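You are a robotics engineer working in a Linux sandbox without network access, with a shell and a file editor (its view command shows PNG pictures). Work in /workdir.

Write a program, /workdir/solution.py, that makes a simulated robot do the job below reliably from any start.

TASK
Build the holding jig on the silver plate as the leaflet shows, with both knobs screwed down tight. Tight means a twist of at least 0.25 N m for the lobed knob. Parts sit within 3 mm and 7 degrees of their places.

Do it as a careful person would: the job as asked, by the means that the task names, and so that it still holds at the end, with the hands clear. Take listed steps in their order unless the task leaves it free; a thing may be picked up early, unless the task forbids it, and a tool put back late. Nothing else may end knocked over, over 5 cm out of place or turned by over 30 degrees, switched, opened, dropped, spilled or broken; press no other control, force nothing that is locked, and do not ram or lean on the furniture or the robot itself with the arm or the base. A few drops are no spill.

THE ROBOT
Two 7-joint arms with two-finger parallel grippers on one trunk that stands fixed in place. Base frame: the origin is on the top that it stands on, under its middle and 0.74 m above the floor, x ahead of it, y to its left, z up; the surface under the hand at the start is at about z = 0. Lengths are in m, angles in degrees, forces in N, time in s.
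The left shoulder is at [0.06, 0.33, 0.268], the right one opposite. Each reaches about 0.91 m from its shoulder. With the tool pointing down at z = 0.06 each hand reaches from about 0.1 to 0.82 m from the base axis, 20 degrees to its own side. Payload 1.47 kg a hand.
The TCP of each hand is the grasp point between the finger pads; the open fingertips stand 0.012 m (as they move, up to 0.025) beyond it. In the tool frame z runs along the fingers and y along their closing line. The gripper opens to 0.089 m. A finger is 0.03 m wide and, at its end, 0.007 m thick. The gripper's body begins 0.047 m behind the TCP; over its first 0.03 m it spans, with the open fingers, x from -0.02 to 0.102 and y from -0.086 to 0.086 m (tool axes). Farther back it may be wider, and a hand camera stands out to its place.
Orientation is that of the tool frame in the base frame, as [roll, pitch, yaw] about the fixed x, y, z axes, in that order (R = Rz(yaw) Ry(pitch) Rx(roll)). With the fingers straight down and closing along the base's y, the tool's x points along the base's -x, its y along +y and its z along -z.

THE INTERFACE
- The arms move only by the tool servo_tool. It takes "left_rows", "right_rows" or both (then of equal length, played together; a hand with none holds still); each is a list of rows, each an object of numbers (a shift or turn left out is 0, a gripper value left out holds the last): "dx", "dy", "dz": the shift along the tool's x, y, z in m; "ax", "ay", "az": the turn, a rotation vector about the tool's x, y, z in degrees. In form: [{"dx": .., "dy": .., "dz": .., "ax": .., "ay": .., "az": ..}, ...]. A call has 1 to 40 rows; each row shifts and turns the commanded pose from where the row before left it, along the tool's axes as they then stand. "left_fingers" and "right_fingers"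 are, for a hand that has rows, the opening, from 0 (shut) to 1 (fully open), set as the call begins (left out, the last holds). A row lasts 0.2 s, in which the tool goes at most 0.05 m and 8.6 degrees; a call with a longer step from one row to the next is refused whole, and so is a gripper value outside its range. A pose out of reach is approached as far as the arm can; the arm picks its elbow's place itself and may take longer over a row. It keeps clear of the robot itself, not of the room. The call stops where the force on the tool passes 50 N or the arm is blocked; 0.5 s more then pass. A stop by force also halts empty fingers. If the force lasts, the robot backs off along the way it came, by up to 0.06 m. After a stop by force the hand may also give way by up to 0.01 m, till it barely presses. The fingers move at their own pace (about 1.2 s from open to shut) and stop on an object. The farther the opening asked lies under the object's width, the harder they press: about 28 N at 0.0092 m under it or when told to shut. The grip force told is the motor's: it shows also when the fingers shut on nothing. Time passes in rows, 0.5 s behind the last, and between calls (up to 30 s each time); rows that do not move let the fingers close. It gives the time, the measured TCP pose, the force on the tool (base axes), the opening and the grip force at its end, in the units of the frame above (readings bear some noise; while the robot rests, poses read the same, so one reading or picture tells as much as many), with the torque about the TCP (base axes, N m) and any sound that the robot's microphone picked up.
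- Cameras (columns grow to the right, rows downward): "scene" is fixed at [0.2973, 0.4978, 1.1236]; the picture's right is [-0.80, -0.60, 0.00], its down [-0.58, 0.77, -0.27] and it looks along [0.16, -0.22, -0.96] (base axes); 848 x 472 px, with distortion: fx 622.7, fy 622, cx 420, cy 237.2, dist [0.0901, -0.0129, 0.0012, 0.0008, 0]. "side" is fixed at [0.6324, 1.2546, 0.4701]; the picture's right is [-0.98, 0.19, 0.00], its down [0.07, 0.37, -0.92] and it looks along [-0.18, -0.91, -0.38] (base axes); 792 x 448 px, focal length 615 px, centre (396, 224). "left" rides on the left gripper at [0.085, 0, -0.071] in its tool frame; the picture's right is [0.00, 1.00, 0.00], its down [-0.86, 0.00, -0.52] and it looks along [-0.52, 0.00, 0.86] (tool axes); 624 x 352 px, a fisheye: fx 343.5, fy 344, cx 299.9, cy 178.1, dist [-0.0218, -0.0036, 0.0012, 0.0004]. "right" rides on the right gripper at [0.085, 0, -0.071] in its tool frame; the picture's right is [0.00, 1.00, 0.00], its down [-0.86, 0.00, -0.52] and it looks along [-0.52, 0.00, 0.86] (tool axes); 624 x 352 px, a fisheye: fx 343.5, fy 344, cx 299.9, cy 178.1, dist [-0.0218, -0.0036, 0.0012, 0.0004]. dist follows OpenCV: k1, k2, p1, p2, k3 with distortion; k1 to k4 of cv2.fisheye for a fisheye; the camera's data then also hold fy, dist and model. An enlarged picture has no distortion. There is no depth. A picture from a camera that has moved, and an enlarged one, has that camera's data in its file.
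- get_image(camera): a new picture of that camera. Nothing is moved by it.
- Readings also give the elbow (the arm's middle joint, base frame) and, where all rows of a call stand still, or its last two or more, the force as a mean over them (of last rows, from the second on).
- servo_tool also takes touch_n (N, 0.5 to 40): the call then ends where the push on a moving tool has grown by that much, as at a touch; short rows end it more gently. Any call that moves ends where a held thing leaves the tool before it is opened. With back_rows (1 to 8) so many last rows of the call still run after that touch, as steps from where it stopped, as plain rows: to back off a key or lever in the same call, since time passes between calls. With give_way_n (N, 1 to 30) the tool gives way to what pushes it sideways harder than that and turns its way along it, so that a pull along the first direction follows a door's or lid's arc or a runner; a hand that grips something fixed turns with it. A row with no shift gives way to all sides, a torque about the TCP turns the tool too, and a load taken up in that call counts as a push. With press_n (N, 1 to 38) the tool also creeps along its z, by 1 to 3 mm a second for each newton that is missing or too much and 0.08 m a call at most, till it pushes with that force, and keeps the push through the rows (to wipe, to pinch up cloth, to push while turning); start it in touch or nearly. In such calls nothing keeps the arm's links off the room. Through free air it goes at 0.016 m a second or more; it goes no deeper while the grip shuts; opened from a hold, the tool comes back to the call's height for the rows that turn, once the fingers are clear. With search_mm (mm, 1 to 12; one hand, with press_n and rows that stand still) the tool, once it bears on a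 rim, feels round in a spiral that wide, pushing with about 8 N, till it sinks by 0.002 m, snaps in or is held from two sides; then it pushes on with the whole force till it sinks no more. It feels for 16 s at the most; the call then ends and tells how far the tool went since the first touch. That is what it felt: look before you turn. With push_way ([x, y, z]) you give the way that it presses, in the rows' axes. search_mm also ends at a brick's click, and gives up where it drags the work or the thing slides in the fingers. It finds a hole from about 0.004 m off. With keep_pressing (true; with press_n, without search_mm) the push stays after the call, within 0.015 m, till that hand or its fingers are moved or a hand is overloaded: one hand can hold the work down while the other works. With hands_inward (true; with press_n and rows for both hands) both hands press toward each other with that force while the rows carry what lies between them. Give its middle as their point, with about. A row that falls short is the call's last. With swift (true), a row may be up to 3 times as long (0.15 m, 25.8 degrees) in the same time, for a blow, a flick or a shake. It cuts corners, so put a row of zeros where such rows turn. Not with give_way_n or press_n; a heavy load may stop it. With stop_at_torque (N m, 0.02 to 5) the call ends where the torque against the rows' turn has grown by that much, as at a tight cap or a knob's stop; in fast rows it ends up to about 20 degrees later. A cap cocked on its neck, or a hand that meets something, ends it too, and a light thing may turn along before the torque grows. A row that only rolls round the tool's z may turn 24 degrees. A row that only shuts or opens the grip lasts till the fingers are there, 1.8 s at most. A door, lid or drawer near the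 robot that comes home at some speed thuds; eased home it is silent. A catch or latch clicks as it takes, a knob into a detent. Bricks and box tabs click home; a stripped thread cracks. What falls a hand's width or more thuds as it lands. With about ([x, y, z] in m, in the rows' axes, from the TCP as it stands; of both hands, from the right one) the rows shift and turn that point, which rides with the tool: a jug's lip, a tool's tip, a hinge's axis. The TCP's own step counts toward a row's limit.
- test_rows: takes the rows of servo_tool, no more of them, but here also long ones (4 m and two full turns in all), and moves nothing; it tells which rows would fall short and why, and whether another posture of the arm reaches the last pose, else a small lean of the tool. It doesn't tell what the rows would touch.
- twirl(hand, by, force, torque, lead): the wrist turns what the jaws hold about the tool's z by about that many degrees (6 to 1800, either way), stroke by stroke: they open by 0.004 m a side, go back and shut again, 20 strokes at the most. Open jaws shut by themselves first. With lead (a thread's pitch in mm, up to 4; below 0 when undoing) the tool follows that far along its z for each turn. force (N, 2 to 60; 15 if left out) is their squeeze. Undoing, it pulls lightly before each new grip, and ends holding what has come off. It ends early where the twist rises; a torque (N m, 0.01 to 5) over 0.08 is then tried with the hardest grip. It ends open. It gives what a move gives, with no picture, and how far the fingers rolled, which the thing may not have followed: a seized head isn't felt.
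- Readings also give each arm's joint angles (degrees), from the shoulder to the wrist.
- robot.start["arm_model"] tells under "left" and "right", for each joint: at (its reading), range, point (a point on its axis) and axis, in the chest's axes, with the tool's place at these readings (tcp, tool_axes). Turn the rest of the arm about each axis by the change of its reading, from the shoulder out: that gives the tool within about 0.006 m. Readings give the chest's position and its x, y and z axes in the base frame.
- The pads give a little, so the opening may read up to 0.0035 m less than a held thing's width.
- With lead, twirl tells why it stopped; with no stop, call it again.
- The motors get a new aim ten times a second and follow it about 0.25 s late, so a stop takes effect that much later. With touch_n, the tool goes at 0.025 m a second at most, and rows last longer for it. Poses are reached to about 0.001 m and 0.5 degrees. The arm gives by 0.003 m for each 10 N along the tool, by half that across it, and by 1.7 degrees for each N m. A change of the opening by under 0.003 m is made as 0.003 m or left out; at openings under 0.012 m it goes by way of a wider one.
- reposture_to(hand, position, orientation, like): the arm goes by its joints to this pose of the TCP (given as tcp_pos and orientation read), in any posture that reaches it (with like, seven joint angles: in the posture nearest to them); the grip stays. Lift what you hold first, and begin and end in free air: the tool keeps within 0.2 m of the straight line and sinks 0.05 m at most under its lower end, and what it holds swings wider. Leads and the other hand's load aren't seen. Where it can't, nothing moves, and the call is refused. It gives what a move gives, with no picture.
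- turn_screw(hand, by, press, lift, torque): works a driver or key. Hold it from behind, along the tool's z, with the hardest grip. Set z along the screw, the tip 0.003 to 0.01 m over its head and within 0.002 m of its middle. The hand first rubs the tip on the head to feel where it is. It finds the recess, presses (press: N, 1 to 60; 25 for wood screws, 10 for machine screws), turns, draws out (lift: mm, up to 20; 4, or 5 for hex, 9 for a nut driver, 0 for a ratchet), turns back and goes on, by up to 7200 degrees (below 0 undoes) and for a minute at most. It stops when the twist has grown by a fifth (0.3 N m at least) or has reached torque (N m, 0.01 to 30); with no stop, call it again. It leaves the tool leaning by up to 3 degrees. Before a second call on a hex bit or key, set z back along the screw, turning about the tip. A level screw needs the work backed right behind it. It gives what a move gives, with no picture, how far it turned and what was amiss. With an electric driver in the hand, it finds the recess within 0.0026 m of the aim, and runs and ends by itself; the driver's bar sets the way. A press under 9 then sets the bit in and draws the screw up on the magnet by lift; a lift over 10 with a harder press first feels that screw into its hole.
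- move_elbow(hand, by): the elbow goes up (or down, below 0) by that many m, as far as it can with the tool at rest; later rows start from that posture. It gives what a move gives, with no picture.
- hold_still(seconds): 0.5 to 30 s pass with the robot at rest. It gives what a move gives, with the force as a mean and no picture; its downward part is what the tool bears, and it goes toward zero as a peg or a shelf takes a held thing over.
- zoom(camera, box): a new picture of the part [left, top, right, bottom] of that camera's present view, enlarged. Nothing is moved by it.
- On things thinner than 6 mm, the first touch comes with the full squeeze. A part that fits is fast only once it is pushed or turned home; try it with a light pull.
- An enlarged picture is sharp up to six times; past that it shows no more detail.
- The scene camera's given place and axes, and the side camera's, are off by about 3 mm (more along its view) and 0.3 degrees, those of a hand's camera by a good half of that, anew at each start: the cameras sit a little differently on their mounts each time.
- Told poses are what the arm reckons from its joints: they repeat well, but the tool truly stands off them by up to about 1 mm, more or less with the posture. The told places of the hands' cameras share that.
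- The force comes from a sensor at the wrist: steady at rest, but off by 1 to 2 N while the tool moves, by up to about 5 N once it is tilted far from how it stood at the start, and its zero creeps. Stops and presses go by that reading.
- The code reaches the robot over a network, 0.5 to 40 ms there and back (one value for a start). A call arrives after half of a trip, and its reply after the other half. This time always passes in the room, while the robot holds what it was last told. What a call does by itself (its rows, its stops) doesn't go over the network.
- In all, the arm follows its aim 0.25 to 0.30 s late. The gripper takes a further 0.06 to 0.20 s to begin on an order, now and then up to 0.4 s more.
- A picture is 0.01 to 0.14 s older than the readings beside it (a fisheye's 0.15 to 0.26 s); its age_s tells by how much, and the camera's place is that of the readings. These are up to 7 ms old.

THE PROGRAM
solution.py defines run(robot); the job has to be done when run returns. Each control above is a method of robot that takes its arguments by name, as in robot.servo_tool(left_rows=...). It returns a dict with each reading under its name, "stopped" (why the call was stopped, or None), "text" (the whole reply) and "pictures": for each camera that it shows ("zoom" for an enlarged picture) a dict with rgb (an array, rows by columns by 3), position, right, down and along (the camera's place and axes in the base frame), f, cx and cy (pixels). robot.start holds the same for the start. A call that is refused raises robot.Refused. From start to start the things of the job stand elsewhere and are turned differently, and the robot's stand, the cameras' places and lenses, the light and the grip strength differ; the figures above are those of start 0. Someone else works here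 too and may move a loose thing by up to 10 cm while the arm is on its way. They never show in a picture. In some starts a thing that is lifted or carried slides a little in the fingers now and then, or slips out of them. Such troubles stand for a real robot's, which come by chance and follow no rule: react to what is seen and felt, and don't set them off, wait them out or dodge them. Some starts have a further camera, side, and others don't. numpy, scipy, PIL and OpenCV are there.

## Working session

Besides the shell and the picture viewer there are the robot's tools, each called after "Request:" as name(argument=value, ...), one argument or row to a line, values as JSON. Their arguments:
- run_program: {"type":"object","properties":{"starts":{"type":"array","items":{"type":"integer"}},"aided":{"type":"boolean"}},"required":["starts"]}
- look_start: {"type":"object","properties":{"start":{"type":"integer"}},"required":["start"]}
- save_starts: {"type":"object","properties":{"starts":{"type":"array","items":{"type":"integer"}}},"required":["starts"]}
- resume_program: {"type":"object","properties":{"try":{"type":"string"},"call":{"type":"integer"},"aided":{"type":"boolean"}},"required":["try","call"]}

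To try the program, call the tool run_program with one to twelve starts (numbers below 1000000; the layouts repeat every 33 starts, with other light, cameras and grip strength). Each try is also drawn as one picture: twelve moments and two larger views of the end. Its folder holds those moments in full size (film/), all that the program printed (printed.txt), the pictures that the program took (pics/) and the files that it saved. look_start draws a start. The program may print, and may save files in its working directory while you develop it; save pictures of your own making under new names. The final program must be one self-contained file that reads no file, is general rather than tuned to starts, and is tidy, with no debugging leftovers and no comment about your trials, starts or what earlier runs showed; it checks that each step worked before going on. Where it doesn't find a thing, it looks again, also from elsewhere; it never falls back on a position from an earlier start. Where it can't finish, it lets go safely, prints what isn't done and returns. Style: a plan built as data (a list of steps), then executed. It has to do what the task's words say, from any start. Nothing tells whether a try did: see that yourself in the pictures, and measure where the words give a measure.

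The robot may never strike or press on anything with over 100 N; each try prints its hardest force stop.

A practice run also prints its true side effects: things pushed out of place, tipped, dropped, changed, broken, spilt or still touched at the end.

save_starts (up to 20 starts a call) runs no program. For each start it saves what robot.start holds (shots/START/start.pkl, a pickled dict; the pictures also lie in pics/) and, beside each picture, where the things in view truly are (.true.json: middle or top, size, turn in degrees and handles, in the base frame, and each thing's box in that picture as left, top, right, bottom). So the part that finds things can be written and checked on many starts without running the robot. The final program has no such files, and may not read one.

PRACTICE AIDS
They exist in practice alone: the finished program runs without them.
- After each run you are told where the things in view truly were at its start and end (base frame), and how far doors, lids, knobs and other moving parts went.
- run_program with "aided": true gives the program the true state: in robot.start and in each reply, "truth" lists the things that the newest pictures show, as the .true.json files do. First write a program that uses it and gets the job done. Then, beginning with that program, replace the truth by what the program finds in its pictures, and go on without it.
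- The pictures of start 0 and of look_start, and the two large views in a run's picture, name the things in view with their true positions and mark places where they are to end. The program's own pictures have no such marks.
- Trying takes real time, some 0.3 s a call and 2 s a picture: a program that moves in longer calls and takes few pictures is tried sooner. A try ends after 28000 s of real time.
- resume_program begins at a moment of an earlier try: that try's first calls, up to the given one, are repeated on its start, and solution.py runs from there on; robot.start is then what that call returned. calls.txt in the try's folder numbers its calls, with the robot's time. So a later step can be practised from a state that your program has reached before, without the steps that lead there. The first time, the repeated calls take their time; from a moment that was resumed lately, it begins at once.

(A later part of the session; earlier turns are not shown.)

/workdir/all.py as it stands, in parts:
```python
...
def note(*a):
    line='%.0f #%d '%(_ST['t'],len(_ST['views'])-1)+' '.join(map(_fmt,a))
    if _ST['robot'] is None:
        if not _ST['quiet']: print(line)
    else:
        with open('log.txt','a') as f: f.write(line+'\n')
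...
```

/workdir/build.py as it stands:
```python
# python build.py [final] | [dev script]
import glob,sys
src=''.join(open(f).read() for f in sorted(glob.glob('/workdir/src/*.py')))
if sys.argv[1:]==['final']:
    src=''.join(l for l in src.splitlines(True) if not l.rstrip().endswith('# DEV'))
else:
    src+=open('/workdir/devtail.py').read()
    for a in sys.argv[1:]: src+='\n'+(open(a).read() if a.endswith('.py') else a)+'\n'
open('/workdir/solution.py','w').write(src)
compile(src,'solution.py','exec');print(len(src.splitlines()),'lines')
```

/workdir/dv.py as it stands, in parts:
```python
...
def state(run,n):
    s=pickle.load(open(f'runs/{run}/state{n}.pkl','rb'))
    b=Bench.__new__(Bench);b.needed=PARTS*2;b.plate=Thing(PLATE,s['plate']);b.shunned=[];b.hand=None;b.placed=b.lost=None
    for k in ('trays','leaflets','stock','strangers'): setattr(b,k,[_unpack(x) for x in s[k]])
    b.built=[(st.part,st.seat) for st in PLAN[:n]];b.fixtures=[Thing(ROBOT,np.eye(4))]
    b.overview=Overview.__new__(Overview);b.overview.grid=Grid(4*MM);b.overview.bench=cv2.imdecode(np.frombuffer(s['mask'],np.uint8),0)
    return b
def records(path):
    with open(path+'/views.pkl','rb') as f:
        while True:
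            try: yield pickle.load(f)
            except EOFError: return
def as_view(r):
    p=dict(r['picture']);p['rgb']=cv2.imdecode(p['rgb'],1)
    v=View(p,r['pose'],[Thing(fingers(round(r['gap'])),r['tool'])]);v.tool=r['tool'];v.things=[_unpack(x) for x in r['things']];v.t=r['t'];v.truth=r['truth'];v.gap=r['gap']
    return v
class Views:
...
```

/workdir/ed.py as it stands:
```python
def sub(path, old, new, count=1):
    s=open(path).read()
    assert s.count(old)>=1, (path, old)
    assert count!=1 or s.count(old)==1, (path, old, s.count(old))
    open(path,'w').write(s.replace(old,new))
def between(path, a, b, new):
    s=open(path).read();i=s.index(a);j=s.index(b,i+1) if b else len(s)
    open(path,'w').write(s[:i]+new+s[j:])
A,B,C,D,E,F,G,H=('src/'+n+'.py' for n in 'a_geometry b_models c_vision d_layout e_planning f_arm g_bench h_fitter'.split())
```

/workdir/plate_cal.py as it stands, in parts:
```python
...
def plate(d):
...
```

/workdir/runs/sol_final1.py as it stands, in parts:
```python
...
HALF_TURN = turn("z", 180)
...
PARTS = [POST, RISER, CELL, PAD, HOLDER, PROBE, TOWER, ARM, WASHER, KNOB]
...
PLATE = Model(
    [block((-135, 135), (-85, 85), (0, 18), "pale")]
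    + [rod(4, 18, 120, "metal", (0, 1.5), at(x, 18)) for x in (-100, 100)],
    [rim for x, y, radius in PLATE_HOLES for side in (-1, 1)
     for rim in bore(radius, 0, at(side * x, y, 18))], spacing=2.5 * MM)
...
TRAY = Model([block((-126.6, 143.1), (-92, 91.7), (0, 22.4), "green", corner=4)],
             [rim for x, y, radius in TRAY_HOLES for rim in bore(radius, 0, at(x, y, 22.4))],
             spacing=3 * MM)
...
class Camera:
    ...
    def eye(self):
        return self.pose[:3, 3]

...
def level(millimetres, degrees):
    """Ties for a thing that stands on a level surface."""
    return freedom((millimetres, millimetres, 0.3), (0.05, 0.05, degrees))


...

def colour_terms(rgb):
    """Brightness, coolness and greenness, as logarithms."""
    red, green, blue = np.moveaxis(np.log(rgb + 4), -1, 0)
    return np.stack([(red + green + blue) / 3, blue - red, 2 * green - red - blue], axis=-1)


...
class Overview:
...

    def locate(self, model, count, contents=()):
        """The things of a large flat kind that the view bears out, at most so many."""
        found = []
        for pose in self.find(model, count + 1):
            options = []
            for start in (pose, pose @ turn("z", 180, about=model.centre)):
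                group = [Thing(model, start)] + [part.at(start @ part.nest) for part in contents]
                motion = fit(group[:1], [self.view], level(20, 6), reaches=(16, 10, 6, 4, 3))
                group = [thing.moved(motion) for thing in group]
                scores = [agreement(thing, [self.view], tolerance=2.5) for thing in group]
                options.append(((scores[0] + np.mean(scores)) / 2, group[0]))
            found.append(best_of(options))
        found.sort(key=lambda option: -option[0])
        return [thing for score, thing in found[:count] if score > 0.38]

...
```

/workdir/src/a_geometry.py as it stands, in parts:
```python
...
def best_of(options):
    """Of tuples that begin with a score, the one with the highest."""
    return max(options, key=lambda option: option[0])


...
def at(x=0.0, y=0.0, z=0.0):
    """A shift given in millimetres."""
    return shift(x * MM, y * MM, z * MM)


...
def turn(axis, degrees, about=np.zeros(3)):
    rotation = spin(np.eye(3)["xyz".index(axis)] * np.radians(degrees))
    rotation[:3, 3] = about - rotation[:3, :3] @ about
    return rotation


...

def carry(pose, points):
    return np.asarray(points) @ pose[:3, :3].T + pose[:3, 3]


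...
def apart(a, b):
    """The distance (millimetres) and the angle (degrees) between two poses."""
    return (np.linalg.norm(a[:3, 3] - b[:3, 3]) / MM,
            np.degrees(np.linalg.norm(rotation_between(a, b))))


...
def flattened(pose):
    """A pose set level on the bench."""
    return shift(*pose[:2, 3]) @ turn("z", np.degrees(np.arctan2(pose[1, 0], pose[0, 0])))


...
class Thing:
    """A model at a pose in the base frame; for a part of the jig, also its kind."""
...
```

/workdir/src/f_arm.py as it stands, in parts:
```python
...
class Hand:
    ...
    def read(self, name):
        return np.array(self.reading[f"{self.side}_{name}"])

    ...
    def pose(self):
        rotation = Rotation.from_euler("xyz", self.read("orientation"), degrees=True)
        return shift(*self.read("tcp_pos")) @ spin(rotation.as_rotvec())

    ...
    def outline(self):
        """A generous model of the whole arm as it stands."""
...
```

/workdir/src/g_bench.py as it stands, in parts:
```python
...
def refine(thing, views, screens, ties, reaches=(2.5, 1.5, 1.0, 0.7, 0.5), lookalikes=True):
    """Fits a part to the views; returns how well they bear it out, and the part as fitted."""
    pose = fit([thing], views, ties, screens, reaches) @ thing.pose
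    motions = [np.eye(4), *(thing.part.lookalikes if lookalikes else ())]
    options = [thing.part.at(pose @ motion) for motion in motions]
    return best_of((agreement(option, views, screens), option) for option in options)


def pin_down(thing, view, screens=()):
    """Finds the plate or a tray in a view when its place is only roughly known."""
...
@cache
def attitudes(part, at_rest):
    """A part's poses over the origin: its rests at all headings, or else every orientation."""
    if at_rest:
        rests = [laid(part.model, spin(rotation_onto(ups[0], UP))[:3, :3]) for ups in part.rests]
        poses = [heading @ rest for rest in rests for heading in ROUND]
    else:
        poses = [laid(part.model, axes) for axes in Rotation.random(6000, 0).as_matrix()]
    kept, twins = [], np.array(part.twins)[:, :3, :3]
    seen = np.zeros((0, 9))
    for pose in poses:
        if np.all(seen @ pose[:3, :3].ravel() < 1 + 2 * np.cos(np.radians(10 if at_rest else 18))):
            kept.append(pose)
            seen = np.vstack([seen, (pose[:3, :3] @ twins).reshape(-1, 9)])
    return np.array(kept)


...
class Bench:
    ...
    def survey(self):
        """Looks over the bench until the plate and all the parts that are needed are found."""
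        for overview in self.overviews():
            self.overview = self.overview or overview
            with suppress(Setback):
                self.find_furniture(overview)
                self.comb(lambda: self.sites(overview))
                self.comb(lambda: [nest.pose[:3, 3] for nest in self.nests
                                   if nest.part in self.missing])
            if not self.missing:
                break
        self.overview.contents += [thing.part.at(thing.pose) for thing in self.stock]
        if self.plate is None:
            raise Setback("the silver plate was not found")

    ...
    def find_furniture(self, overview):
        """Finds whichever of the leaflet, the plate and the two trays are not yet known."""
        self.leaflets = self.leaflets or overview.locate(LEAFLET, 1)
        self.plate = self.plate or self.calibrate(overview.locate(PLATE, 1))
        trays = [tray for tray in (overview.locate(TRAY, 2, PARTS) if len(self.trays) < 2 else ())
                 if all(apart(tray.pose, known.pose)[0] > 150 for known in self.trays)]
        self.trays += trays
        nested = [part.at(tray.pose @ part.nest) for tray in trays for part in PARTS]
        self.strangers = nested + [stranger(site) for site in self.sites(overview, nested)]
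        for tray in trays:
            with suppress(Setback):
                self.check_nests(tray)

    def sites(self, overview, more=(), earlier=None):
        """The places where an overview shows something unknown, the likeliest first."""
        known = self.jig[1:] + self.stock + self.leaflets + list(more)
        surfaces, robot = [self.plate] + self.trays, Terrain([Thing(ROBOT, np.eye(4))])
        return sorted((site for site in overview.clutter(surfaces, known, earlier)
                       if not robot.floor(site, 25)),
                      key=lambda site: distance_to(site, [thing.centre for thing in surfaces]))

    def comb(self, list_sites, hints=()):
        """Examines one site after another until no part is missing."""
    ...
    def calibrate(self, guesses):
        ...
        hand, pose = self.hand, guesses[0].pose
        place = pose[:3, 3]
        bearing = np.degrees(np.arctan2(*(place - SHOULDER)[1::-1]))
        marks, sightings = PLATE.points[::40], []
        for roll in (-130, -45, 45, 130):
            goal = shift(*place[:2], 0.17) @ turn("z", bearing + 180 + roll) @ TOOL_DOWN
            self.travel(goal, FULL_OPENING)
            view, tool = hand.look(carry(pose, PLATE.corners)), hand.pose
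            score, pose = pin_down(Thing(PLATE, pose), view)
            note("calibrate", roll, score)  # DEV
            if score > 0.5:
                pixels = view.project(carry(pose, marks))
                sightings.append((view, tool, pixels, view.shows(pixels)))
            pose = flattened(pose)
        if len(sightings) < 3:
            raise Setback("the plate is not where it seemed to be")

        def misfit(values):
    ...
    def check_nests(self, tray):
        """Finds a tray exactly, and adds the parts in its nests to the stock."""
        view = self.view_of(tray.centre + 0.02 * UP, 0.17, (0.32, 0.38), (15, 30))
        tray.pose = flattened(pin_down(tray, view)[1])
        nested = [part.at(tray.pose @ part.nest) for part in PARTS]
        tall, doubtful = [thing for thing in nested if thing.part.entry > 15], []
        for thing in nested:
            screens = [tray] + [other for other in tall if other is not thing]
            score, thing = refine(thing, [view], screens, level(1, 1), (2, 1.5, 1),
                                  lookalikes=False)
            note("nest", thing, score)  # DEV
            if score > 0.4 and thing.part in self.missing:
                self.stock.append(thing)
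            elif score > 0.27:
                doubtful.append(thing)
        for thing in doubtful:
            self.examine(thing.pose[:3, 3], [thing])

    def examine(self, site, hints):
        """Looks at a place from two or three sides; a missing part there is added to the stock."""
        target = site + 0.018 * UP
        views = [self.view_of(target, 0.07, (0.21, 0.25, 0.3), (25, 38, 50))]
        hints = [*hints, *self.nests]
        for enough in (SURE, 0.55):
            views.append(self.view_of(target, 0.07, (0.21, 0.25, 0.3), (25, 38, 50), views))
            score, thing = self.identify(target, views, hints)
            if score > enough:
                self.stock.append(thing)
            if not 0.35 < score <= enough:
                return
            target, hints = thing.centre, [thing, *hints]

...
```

Request:
resume_program(
  try="023_start20",
  call=55,
  aided=true,
)

```text
start 20: the program ran to its end; ended at 145 s after 4 calls; force stops 0; side effects: none; picture: runs/025_start20/film.png
truly, at the start (base frame, m): jig plate middle [0.429, 0.276, 0.06], turned -44.0 degrees; riser block middle [0.712, 0.357, 0.021], turned 101.0 degrees; load cell middle [0.641, 0.518, 0.029], turned -135.0 degrees; rest pad middle [0.528, 0.496, 0.029], turned -135.0 degrees; probe holder middle [0.756, 0.471, 0.017], turned 158.0 degrees; touch probe middle [0.597, 0.474, 0.041], turned -135.0 degrees; stop post middle [0.554, 0.431, 0.047], turned -135.0 degrees; clamp tower middle [0.743, 0.527, 0.057], turned -135.0 degrees; clamp arm middle [0.702, 0.579, 0.032], turned -135.0 degrees; brass washer middle [0.653, 0.62, 0.032], turned -135.0 degrees; riser block middle [0.16, -0.014, 0.032], turned -137.0 degrees; load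 cell middle [0.224, -0.098, 0.016], turned 100.0 degrees; rest pad middle [0.075, 0.082, 0.029], turned -137.0 degrees; probe holder middle [0.305, -0.026, 0.017], turned 133.0 degrees; touch probe middle [0.143, 0.058, 0.041], turned -137.0 degrees; stop post middle [0.099, 0.017, 0.047], turned -137.0 degrees
truly, at the end (base frame, m): jig plate middle [0.429, 0.276, 0.06], turned -44.0 degrees; riser block middle [0.712, 0.357, 0.021], turned 101.0 degrees; load cell middle [0.641, 0.518, 0.029], turned -135.0 degrees; rest pad middle [0.528, 0.496, 0.029], turned -135.0 degrees; probe holder middle [0.756, 0.471, 0.017], turned 158.0 degrees; touch probe middle [0.597, 0.474, 0.041], turned -135.0 degrees; stop post middle [0.554, 0.431, 0.047], turned -135.0 degrees; clamp tower middle [0.743, 0.527, 0.057], turned -135.0 degrees; clamp arm middle [0.702, 0.579, 0.032], turned -135.0 degrees; brass washer middle [0.653, 0.62, 0.032], turned -135.0 degrees; riser block middle [0.16, -0.014, 0.032], turned -137.0 degrees; load cell middle [0.224, -0.098, 0.016], turned 100.0 degrees; rest pad middle [0.075, 0.082, 0.029], turned -137.0 degrees; probe holder middle [0.305, -0.026, 0.017], turned 133.0 degrees; touch probe middle [0.143, 0.058, 0.041], turned -137.0 degrees; stop post middle [0.099, 0.017, 0.047], turned -137.0 degrees
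[-0.126  -0.0541  0.4333] [ 75.3  59.2 124.8  64.5 -64.9 147.3  20.6]
[0.5099 0.5911 0.3503] [-30.5   8.7   0.4  86.3   0.   84.9  -0.1]
[-0.0301  0.842   0.3498] [-96.5   8.7  -3.8  86.3   0.4  85.1  -0.1]
```

```bash
cd /workdir && cat > e1.py <<'E'
from ed import *
sub(G,'''                self.comb(lambda: self.sites(overview))
                self.comb(lambda: [nest.pose[:3, 3] for nest in self.nests
                                   if nest.part in self.missing])
''','''                self.comb(lambda: self.sites(overview) + [nest.pose[:3, 3] for nest in self.nests
                                                          if nest.part in self.missing])
''')
E
python e1.py && python lint.py | tail -1 && ls runs/022_start21/film runs/022_start21/pics | tail -30 | tr '\n' ' '; cat > ends.py <<'E'
# python ends.py NNN : end-of-try crops around the plate
import sys,glob,cv2,numpy as np,json
ims=[]
for d in sorted(glob.glob(f'/workdir/runs/{sys.argv[1]}_start*'),key=lambda d:int(d.split('start')[1])):
    zs=sorted(glob.glob(d+'/pics/*_zoom.png'))
    im=cv2.resize(cv2.imread(zs[-1]),(400,400));cv2.putText(im,d.split('start')[1],(8,30),0,1,(0,0,255),2);ims.append(im)
while len(ims)%4: ims.append(ims[0]*0)
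cv2.imwrite('/workdir/v/ends.png',np.vstack([np.hstack(ims[i:i+4]) for i in range(0,len(ims),4)]))
E
python ends.py 022
```

```text
0 long lines 
341_zoom.json 341_zoom.png 345_zoom.json 345_zoom.png 347_zoom.json 347_zoom.png 353_zoom.json 353_zoom.png 357_zoom.json 357_zoom.png 359_zoom.json 359_zoom.png 364_zoom.json 364_zoom.png 370_zoom.json 370_zoom.png 381_zoom.json 381_zoom.png 383_zoom.json 383_zoom.png 389_zoom.json 389_zoom.png 394_zoom.json 394_zoom.png 399_zoom.json 399_zoom.png 405_zoom.json 405_zoom.png 416_zoom.json 416_zoom.png 
```

View /workdir/v/ends.png

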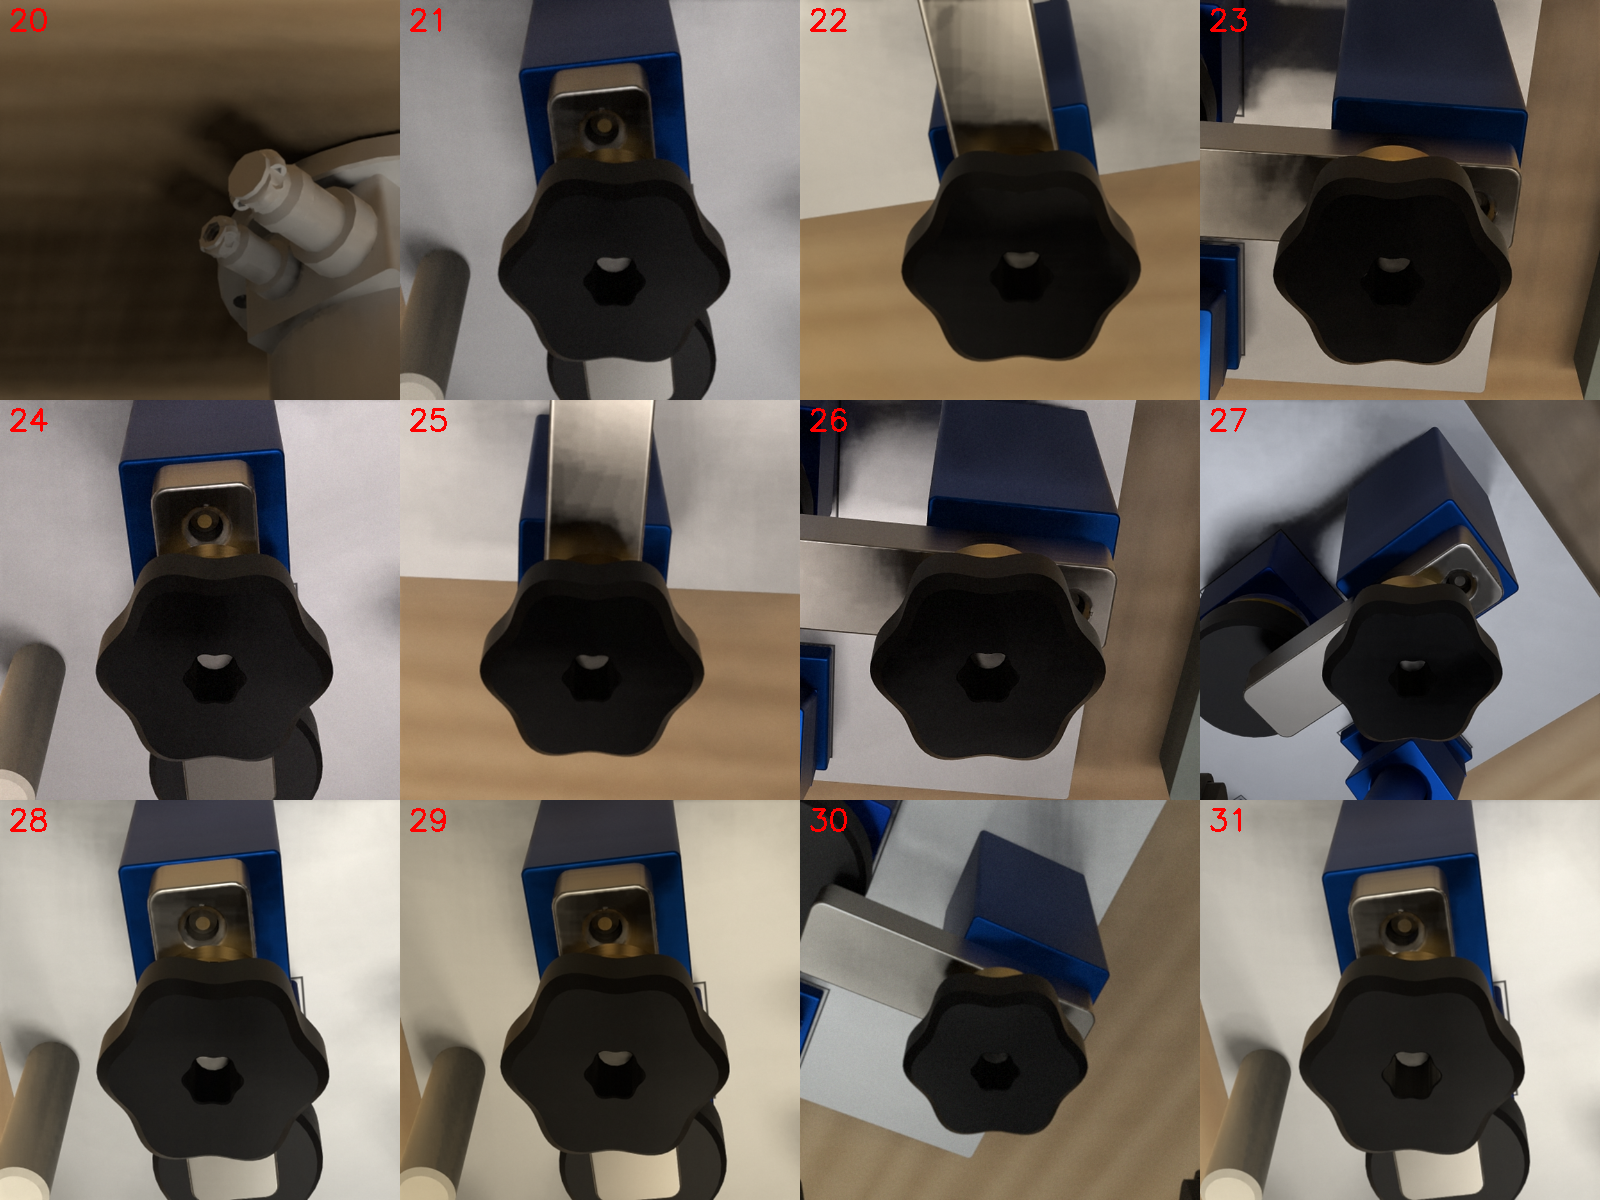

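View /workdir/runs/022_start23/film.png

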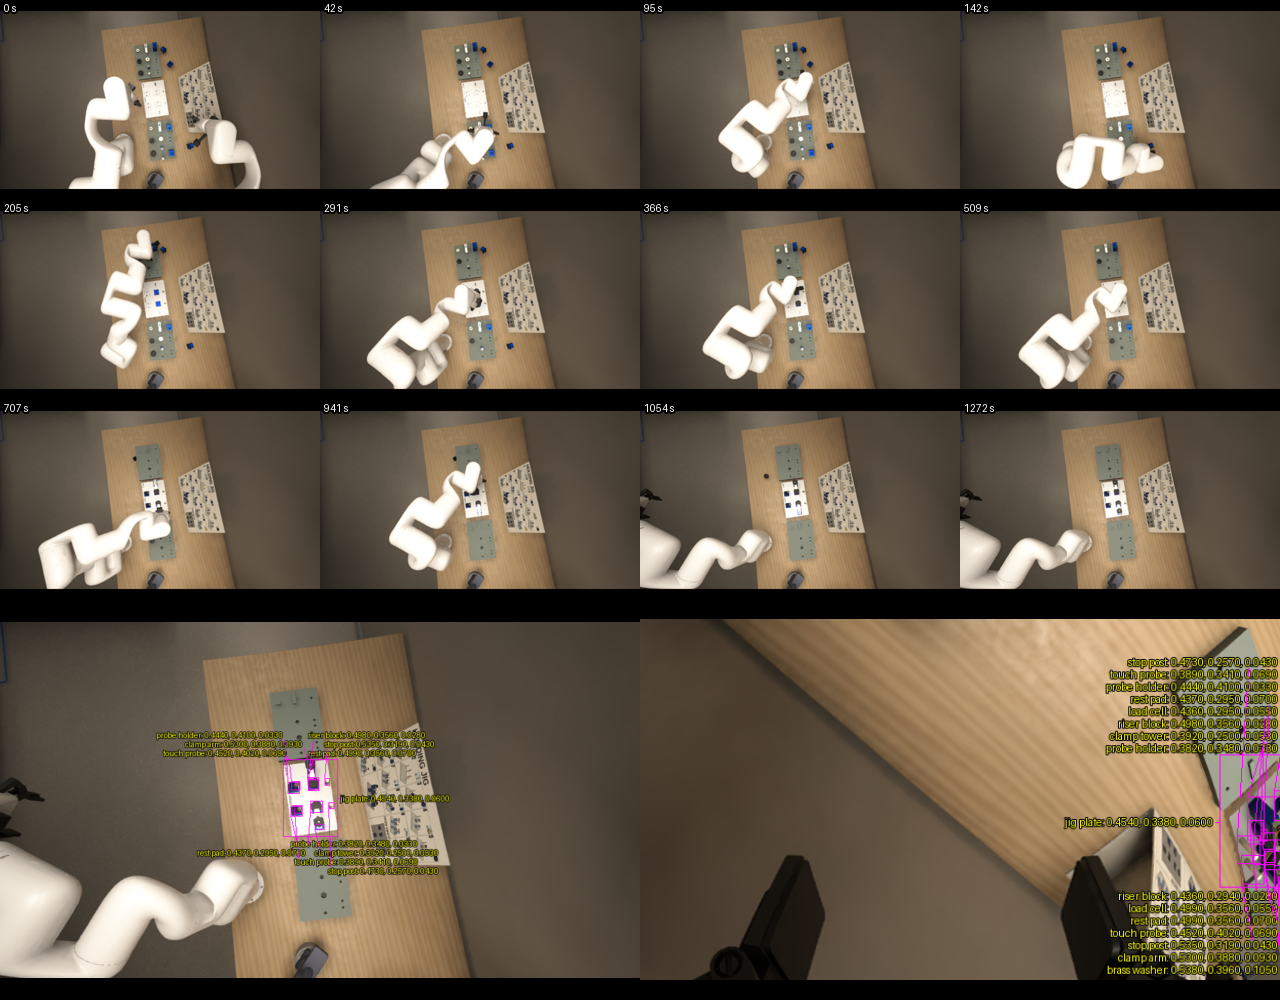

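```bash
cd /workdir && cat > t.py <<'E'
import re,glob,numpy as np
P=[];T=[]
for d in sorted(glob.glob('runs/01[5-9]_start*'))+['runs/023_start20']:
    L=[sorted(eval(l.split('locate ')[1])) for l in open(d+'/log.txt') if ' locate ' in l][:7]
    p=max(L[2:4],key=lambda x:x[1]);P.append((round(p[1]-p[0],2),p[1],d[5:]))
    for t in sorted(L[4:7],key=lambda x:-x[1])[:2]: T.append((round(t[1]-t[0],2),t[1],d[5:]))
print(sorted(P)[:6]);print(sorted(T)[:6]);print(sorted(T,key=lambda x:x[1])[:4])
E
python t.py; cat > t2.py <<'E'
exec(open('dv.py').read())
_ST['quiet']=True
for run in ('023_start20','019_start99','019_start115','018_start73'):
    V=Views(run);s=state(run,0)
    for i in range(4):
        v=V[i];t=time.time()
        print(run,i,['%.2f'%pin_down(Thing(PLATE,s.plate.pose@f),v)[0] for f in (np.eye(4),HALF_TURN)],'%.1fs'%(time.time()-t))
E
python t2.py
```

```text
[(0.03, 0.77, '019_start184'), (0.07, 0.82, '019_start116'), (0.1, 0.87, '019_start111'), (0.14, 0.92, '019_start99'), (0.15, 0.9, '015_start38'), (0.15, 0.93, '018_start75')]
[(0.03, 0.38, '018_start73'), (0.12, 0.45, '019_start138'), (0.12, 0.48, '016_start68'), (0.13, 0.49, '015_start39'), (0.14, 0.47, '019_start184'), (0.14, 0.48, '016_start49')]
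[(0.03, 0.38, '018_start73'), (0.18, 0.44, '019_start184'), (0.17, 0.45, '015_start40'), (0.12, 0.45, '019_start138')]
023_start20 0 ['0.83', '0.52'] 0.9s
023_start20 1 ['0.85', '0.56'] 0.7s
023_start20 2 ['0.85', '0.53'] 0.8s
023_start20 3 ['0.74', '0.46'] 0.8s
019_start99 0 ['0.88', '0.62'] 0.9s
019_start99 1 ['0.87', '0.54'] 0.8s
019_start99 2 ['0.88', '0.61'] 0.8s
019_start99 3 ['0.77', '0.49'] 0.9s
019_start115 0 ['0.87', '0.61'] 0.7s
019_start115 1 ['0.88', '0.60'] 0.8s
019_start115 2 ['0.87', '0.62'] 0.8s
019_start115 3 ['0.82', '0.56'] 0.8s
018_start73 0 ['0.71', '0.46'] 0.8s
018_start73 1 ['0.82', '0.52'] 0.9s
018_start73 2 ['0.90', '0.62'] 0.8s
018_start73 3 ['0.78', '0.44'] 1.0s
```

```bash
cd /workdir && grep -v " nest " runs/018_start73/log.txt | cut -c1-170 | head -16; cat > t.py <<'E'
import re,glob,numpy as np
F=[]
for d in sorted(glob.glob('runs/01[5-9]_start*'))+['runs/023_start20']:
    L=[sorted(eval(l.split('locate ')[1])) for l in open(d+'/log.txt') if ' locate ' in l][:7]
    F.append((sorted(t[1] for t in L[4:7])[0],d[5:]))
print(sorted(F)[-6:])
E
python t.py
```

```text
9 #-1 locate [0.77, 0.3]
9 #-1 locate [0.28, 0.36]
9 #-1 locate [0.89, 0.61]
9 #-1 locate [0.33, 0.35]
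18 #0 calibrate -130 0.71
22 #1 calibrate -45 0.82
26 #2 calibrate 45 0.90
30 #3 calibrate 130 0.78
30 #3 mount (-0.81 0.65 -0.20) (0.02 -0.02 -0.01) rest 0.25 thing[488.8 373.5 60.0 y-135.0 t0.0]
30 #3 locate [0.35, 0.38]
30 #3 locate [0.53, 0.37]
30 #3 locate [0.23, 0.24]
42 #4 follow 1.93 0.22
42 #5 sites (706.10 590.38 22.40) (714.01 438.91 0.00) (795.22 456.59 0.00) (330.80 10.51 0.00) (267.53 -43.44 0.00) (447.24 93.12 0.00) (909.72 250.38 0.00)
51 #7 identify 2 load cell[711.8 602.2 28.5 y104.2 t0.6] 0.75
51 #7 sites (714.01 438.91 0.00) (795.22 456.59 0.00) (330.80 10.51 0.00) (267.53 -43.44 0.00) (447.24 93.12 0.00) (909.72 250.38 0.00)
[(0.26, '018_start72'), (0.26, '018_start76'), (0.27, '019_start114'), (0.3, '016_start43'), (0.31, '019_start101'), (0.33, '018_start67')]
```

```bash
cd /workdir && cat > e1.py <<'E'
from ed import *
sub(A,'''def carry(pose, points):''','''def carry(pose, points):''')
sub(D,'''    def locate(self, model, count, contents=()):
''','''    def locate(self, model, count, contents=(), enough=0.38):
''')
sub(D,'''            for start in (pose, pose @ turn("z", 180, about=model.centre)):
''','''            for start in either_way(model, pose):
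''')
sub(D,'''if score > 0.38]''','''if score > enough]''')
sub(D,'''def colour_terms(rgb):''','''def either_way(model, pose):
    """The two poses in which the plate or a tray has the same outline."""
    return pose, pose @ turn("z", 180, about=model.centre)


def colour_terms(rgb):''')
sub(G,'''            score, pose = pin_down(Thing(PLATE, pose), view)
''','''            score, pose = best_of(pin_down(Thing(PLATE, way), view)
                                  for way in either_way(PLATE, pose))
''')
sub(G,'''        trays = [tray for tray in (overview.locate(TRAY, 2, PARTS) if len(self.trays) < 2 else ())
                 if all(apart(tray.pose, known.pose)[0] > 150 for known in self.trays)]
''','''        trays = overview.locate(TRAY, 2, PARTS, enough=0.3) if len(self.trays) < 2 else []
        trays = [tray for tray in trays
                 if all(apart(tray.pose, known.pose)[0] > 150 for known in self.trays)]
''')
between(G,'''        tray.pose = flattened(pin_down(tray, view)[1])''','''    def examine(''','''        ways = [Thing(TRAY, flattened(pin_down(Thing(TRAY, way), view)[1]))
                for way in either_way(TRAY, tray.pose)]
        fullness, nested, tray.pose = best_of((*fill_nests(way, view), way.pose) for way in ways)
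        note("tray", fullness, [round(fill_nests(way, view)[0], 2) for way in ways])  # DEV
        if fullness < 0.3:
            return self.trays.remove(tray)
        for score, thing in nested:
            note("nest", thing, score)  # DEV
            if score > 0.4 and thing.part in self.missing:
                self.stock.append(thing)
        for score, thing in nested:
            if 0.27 < score <= 0.4:
                self.examine(thing.pose[:3, 3], [thing])

''')
sub(G,'''@cache
def attitudes(''','''def fill_nests(tray, view):
    """How full a view shows a tray to be, and how well it bears out a part in each nest."""
    nested = [part.at(tray.pose @ part.nest) for part in PARTS]
    tall = [thing for thing in nested if thing.part.entry > 15]
    fits = [refine(thing, [view], [tray, *(other for other in tall if other is not thing)],
                   level(1, 1), (2, 1.5, 1), lookalikes=False) for thing in nested]
    return np.mean([score for score, _ in fits]), fits


@cache
def attitudes(''')
E
python e1.py && python lint.py | tail -1 && cat > t2.py <<'E'
exec(open('dv.py').read())
_ST['quiet']=True
for run in ['023_start20']+[d[5:] for d in sorted(glob.glob('runs/01[89]_start*'))]:
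    recs=[]
    for i,r in enumerate(records('runs/'+run)):
        if i in (4,5): recs.append(as_view(r))
        if i>5: break
    s=state(run,0);out=[]
    for v,tray in zip(recs,s.trays):
        t=time.time()
        ways=[Thing(TRAY, flattened(pin_down(Thing(TRAY, way), v)[1])) for way in either_way(TRAY, tray.pose)]
        out.append(['%.2f'%fill_nests(w,v)[0] for w in ways])
    print(run,out,'%.1fs'%(time.time()-t))
E
python t2.py
```

```text
0 long lines 
023_start20 [['0.57', '0.20'], ['0.52', '0.16']] 0.8s
018_start118 [['0.59', '0.18'], ['0.54', '0.17']] 0.8s
018_start151 [['0.51', '0.17'], ['0.54', '0.17']] 0.8s
018_start67 [['0.57', '0.17'], ['0.55', '0.18']] 0.8s
018_start69 [['0.55', '0.17'], ['0.50', '0.18']] 0.8s
018_start70 [['0.61', '0.20'], ['0.65', '0.17']] 0.9s
018_start71 [['0.59', '0.17'], ['0.53', '0.17']] 0.8s
018_start72 [['0.63', '0.17'], ['0.58', '0.21']] 0.8s
018_start73 [['0.53', '0.18'], ['0.56', '0.21']] 0.8s
018_start74 [['0.64', '0.17'], ['0.59', '0.21']] 0.8s
018_start75 [['0.56', '0.18'], ['0.52', '0.19']] 0.8s
018_start76 [['0.58', '0.22'], ['0.57', '0.18']] 0.8s
018_start77 [['0.53', '0.18'], ['0.52', '0.17']] 0.8s
019_start101 [['0.52', '0.19'], ['0.50', '0.17']] 0.8s
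019_start111 [['0.52', '0.16'], ['0.51', '0.20']] 0.8s
019_start112 [['0.55', '0.18'], ['0.62', '0.18']] 0.8s
019_start113 [['0.59', '0.19'], ['0.65', '0.19']] 0.8s
019_start114 [['0.59', '0.18'], ['0.53', '0.20']] 0.8s
019_start115 [['0.59', '0.17'], ['0.57', '0.21']] 1.0s
019_start116 [['0.57', '0.19'], ['0.58', '0.17']] 0.9s
019_start117 [['0.55', '0.17'], ['0.53', '0.20']] 0.8s
019_start137 [['0.58', '0.17'], ['0.51', '0.17']] 0.8s
019_start138 [['0.63', '0.17'], ['0.55', '0.18']] 0.8s
019_start184 [['0.51', '0.17'], ['0.57', '0.19']] 0.8s
019_start99 [['0.51', '0.19'], ['0.49', '0.19']] 0.8s
```

```bash
cd /workdir && ls && python build.py && wc -l solution.py && python lint.py | tail -5
```

```text
all.py
build.py
c1.txt
c2.txt
chain.py
devlib.py
devtail.py
dimfit.py
dump.py
dv.py
e1.py
ed.py
ends.py
exp.py
jstat.py
k0.py
lint.py
meas.py
mont.py
parts_cal.py
pics
plate_cal.py
plate_cal2.py
r.npy
rect.py
resume.py
runs
shots
sm.py
solution.py
src
src_bak7
src_bak8
start0
t.py
t2.py
trayposes.pkl
truth.py
v
x_exp.py
x_resume.py
x_survey.py
x_touch.py
2447 lines
2447 solution.py
unused local pad in check_hold
unused local downward in check_hold
unused local tool in lay_down
unused local poses in measure
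0 long lines 
```

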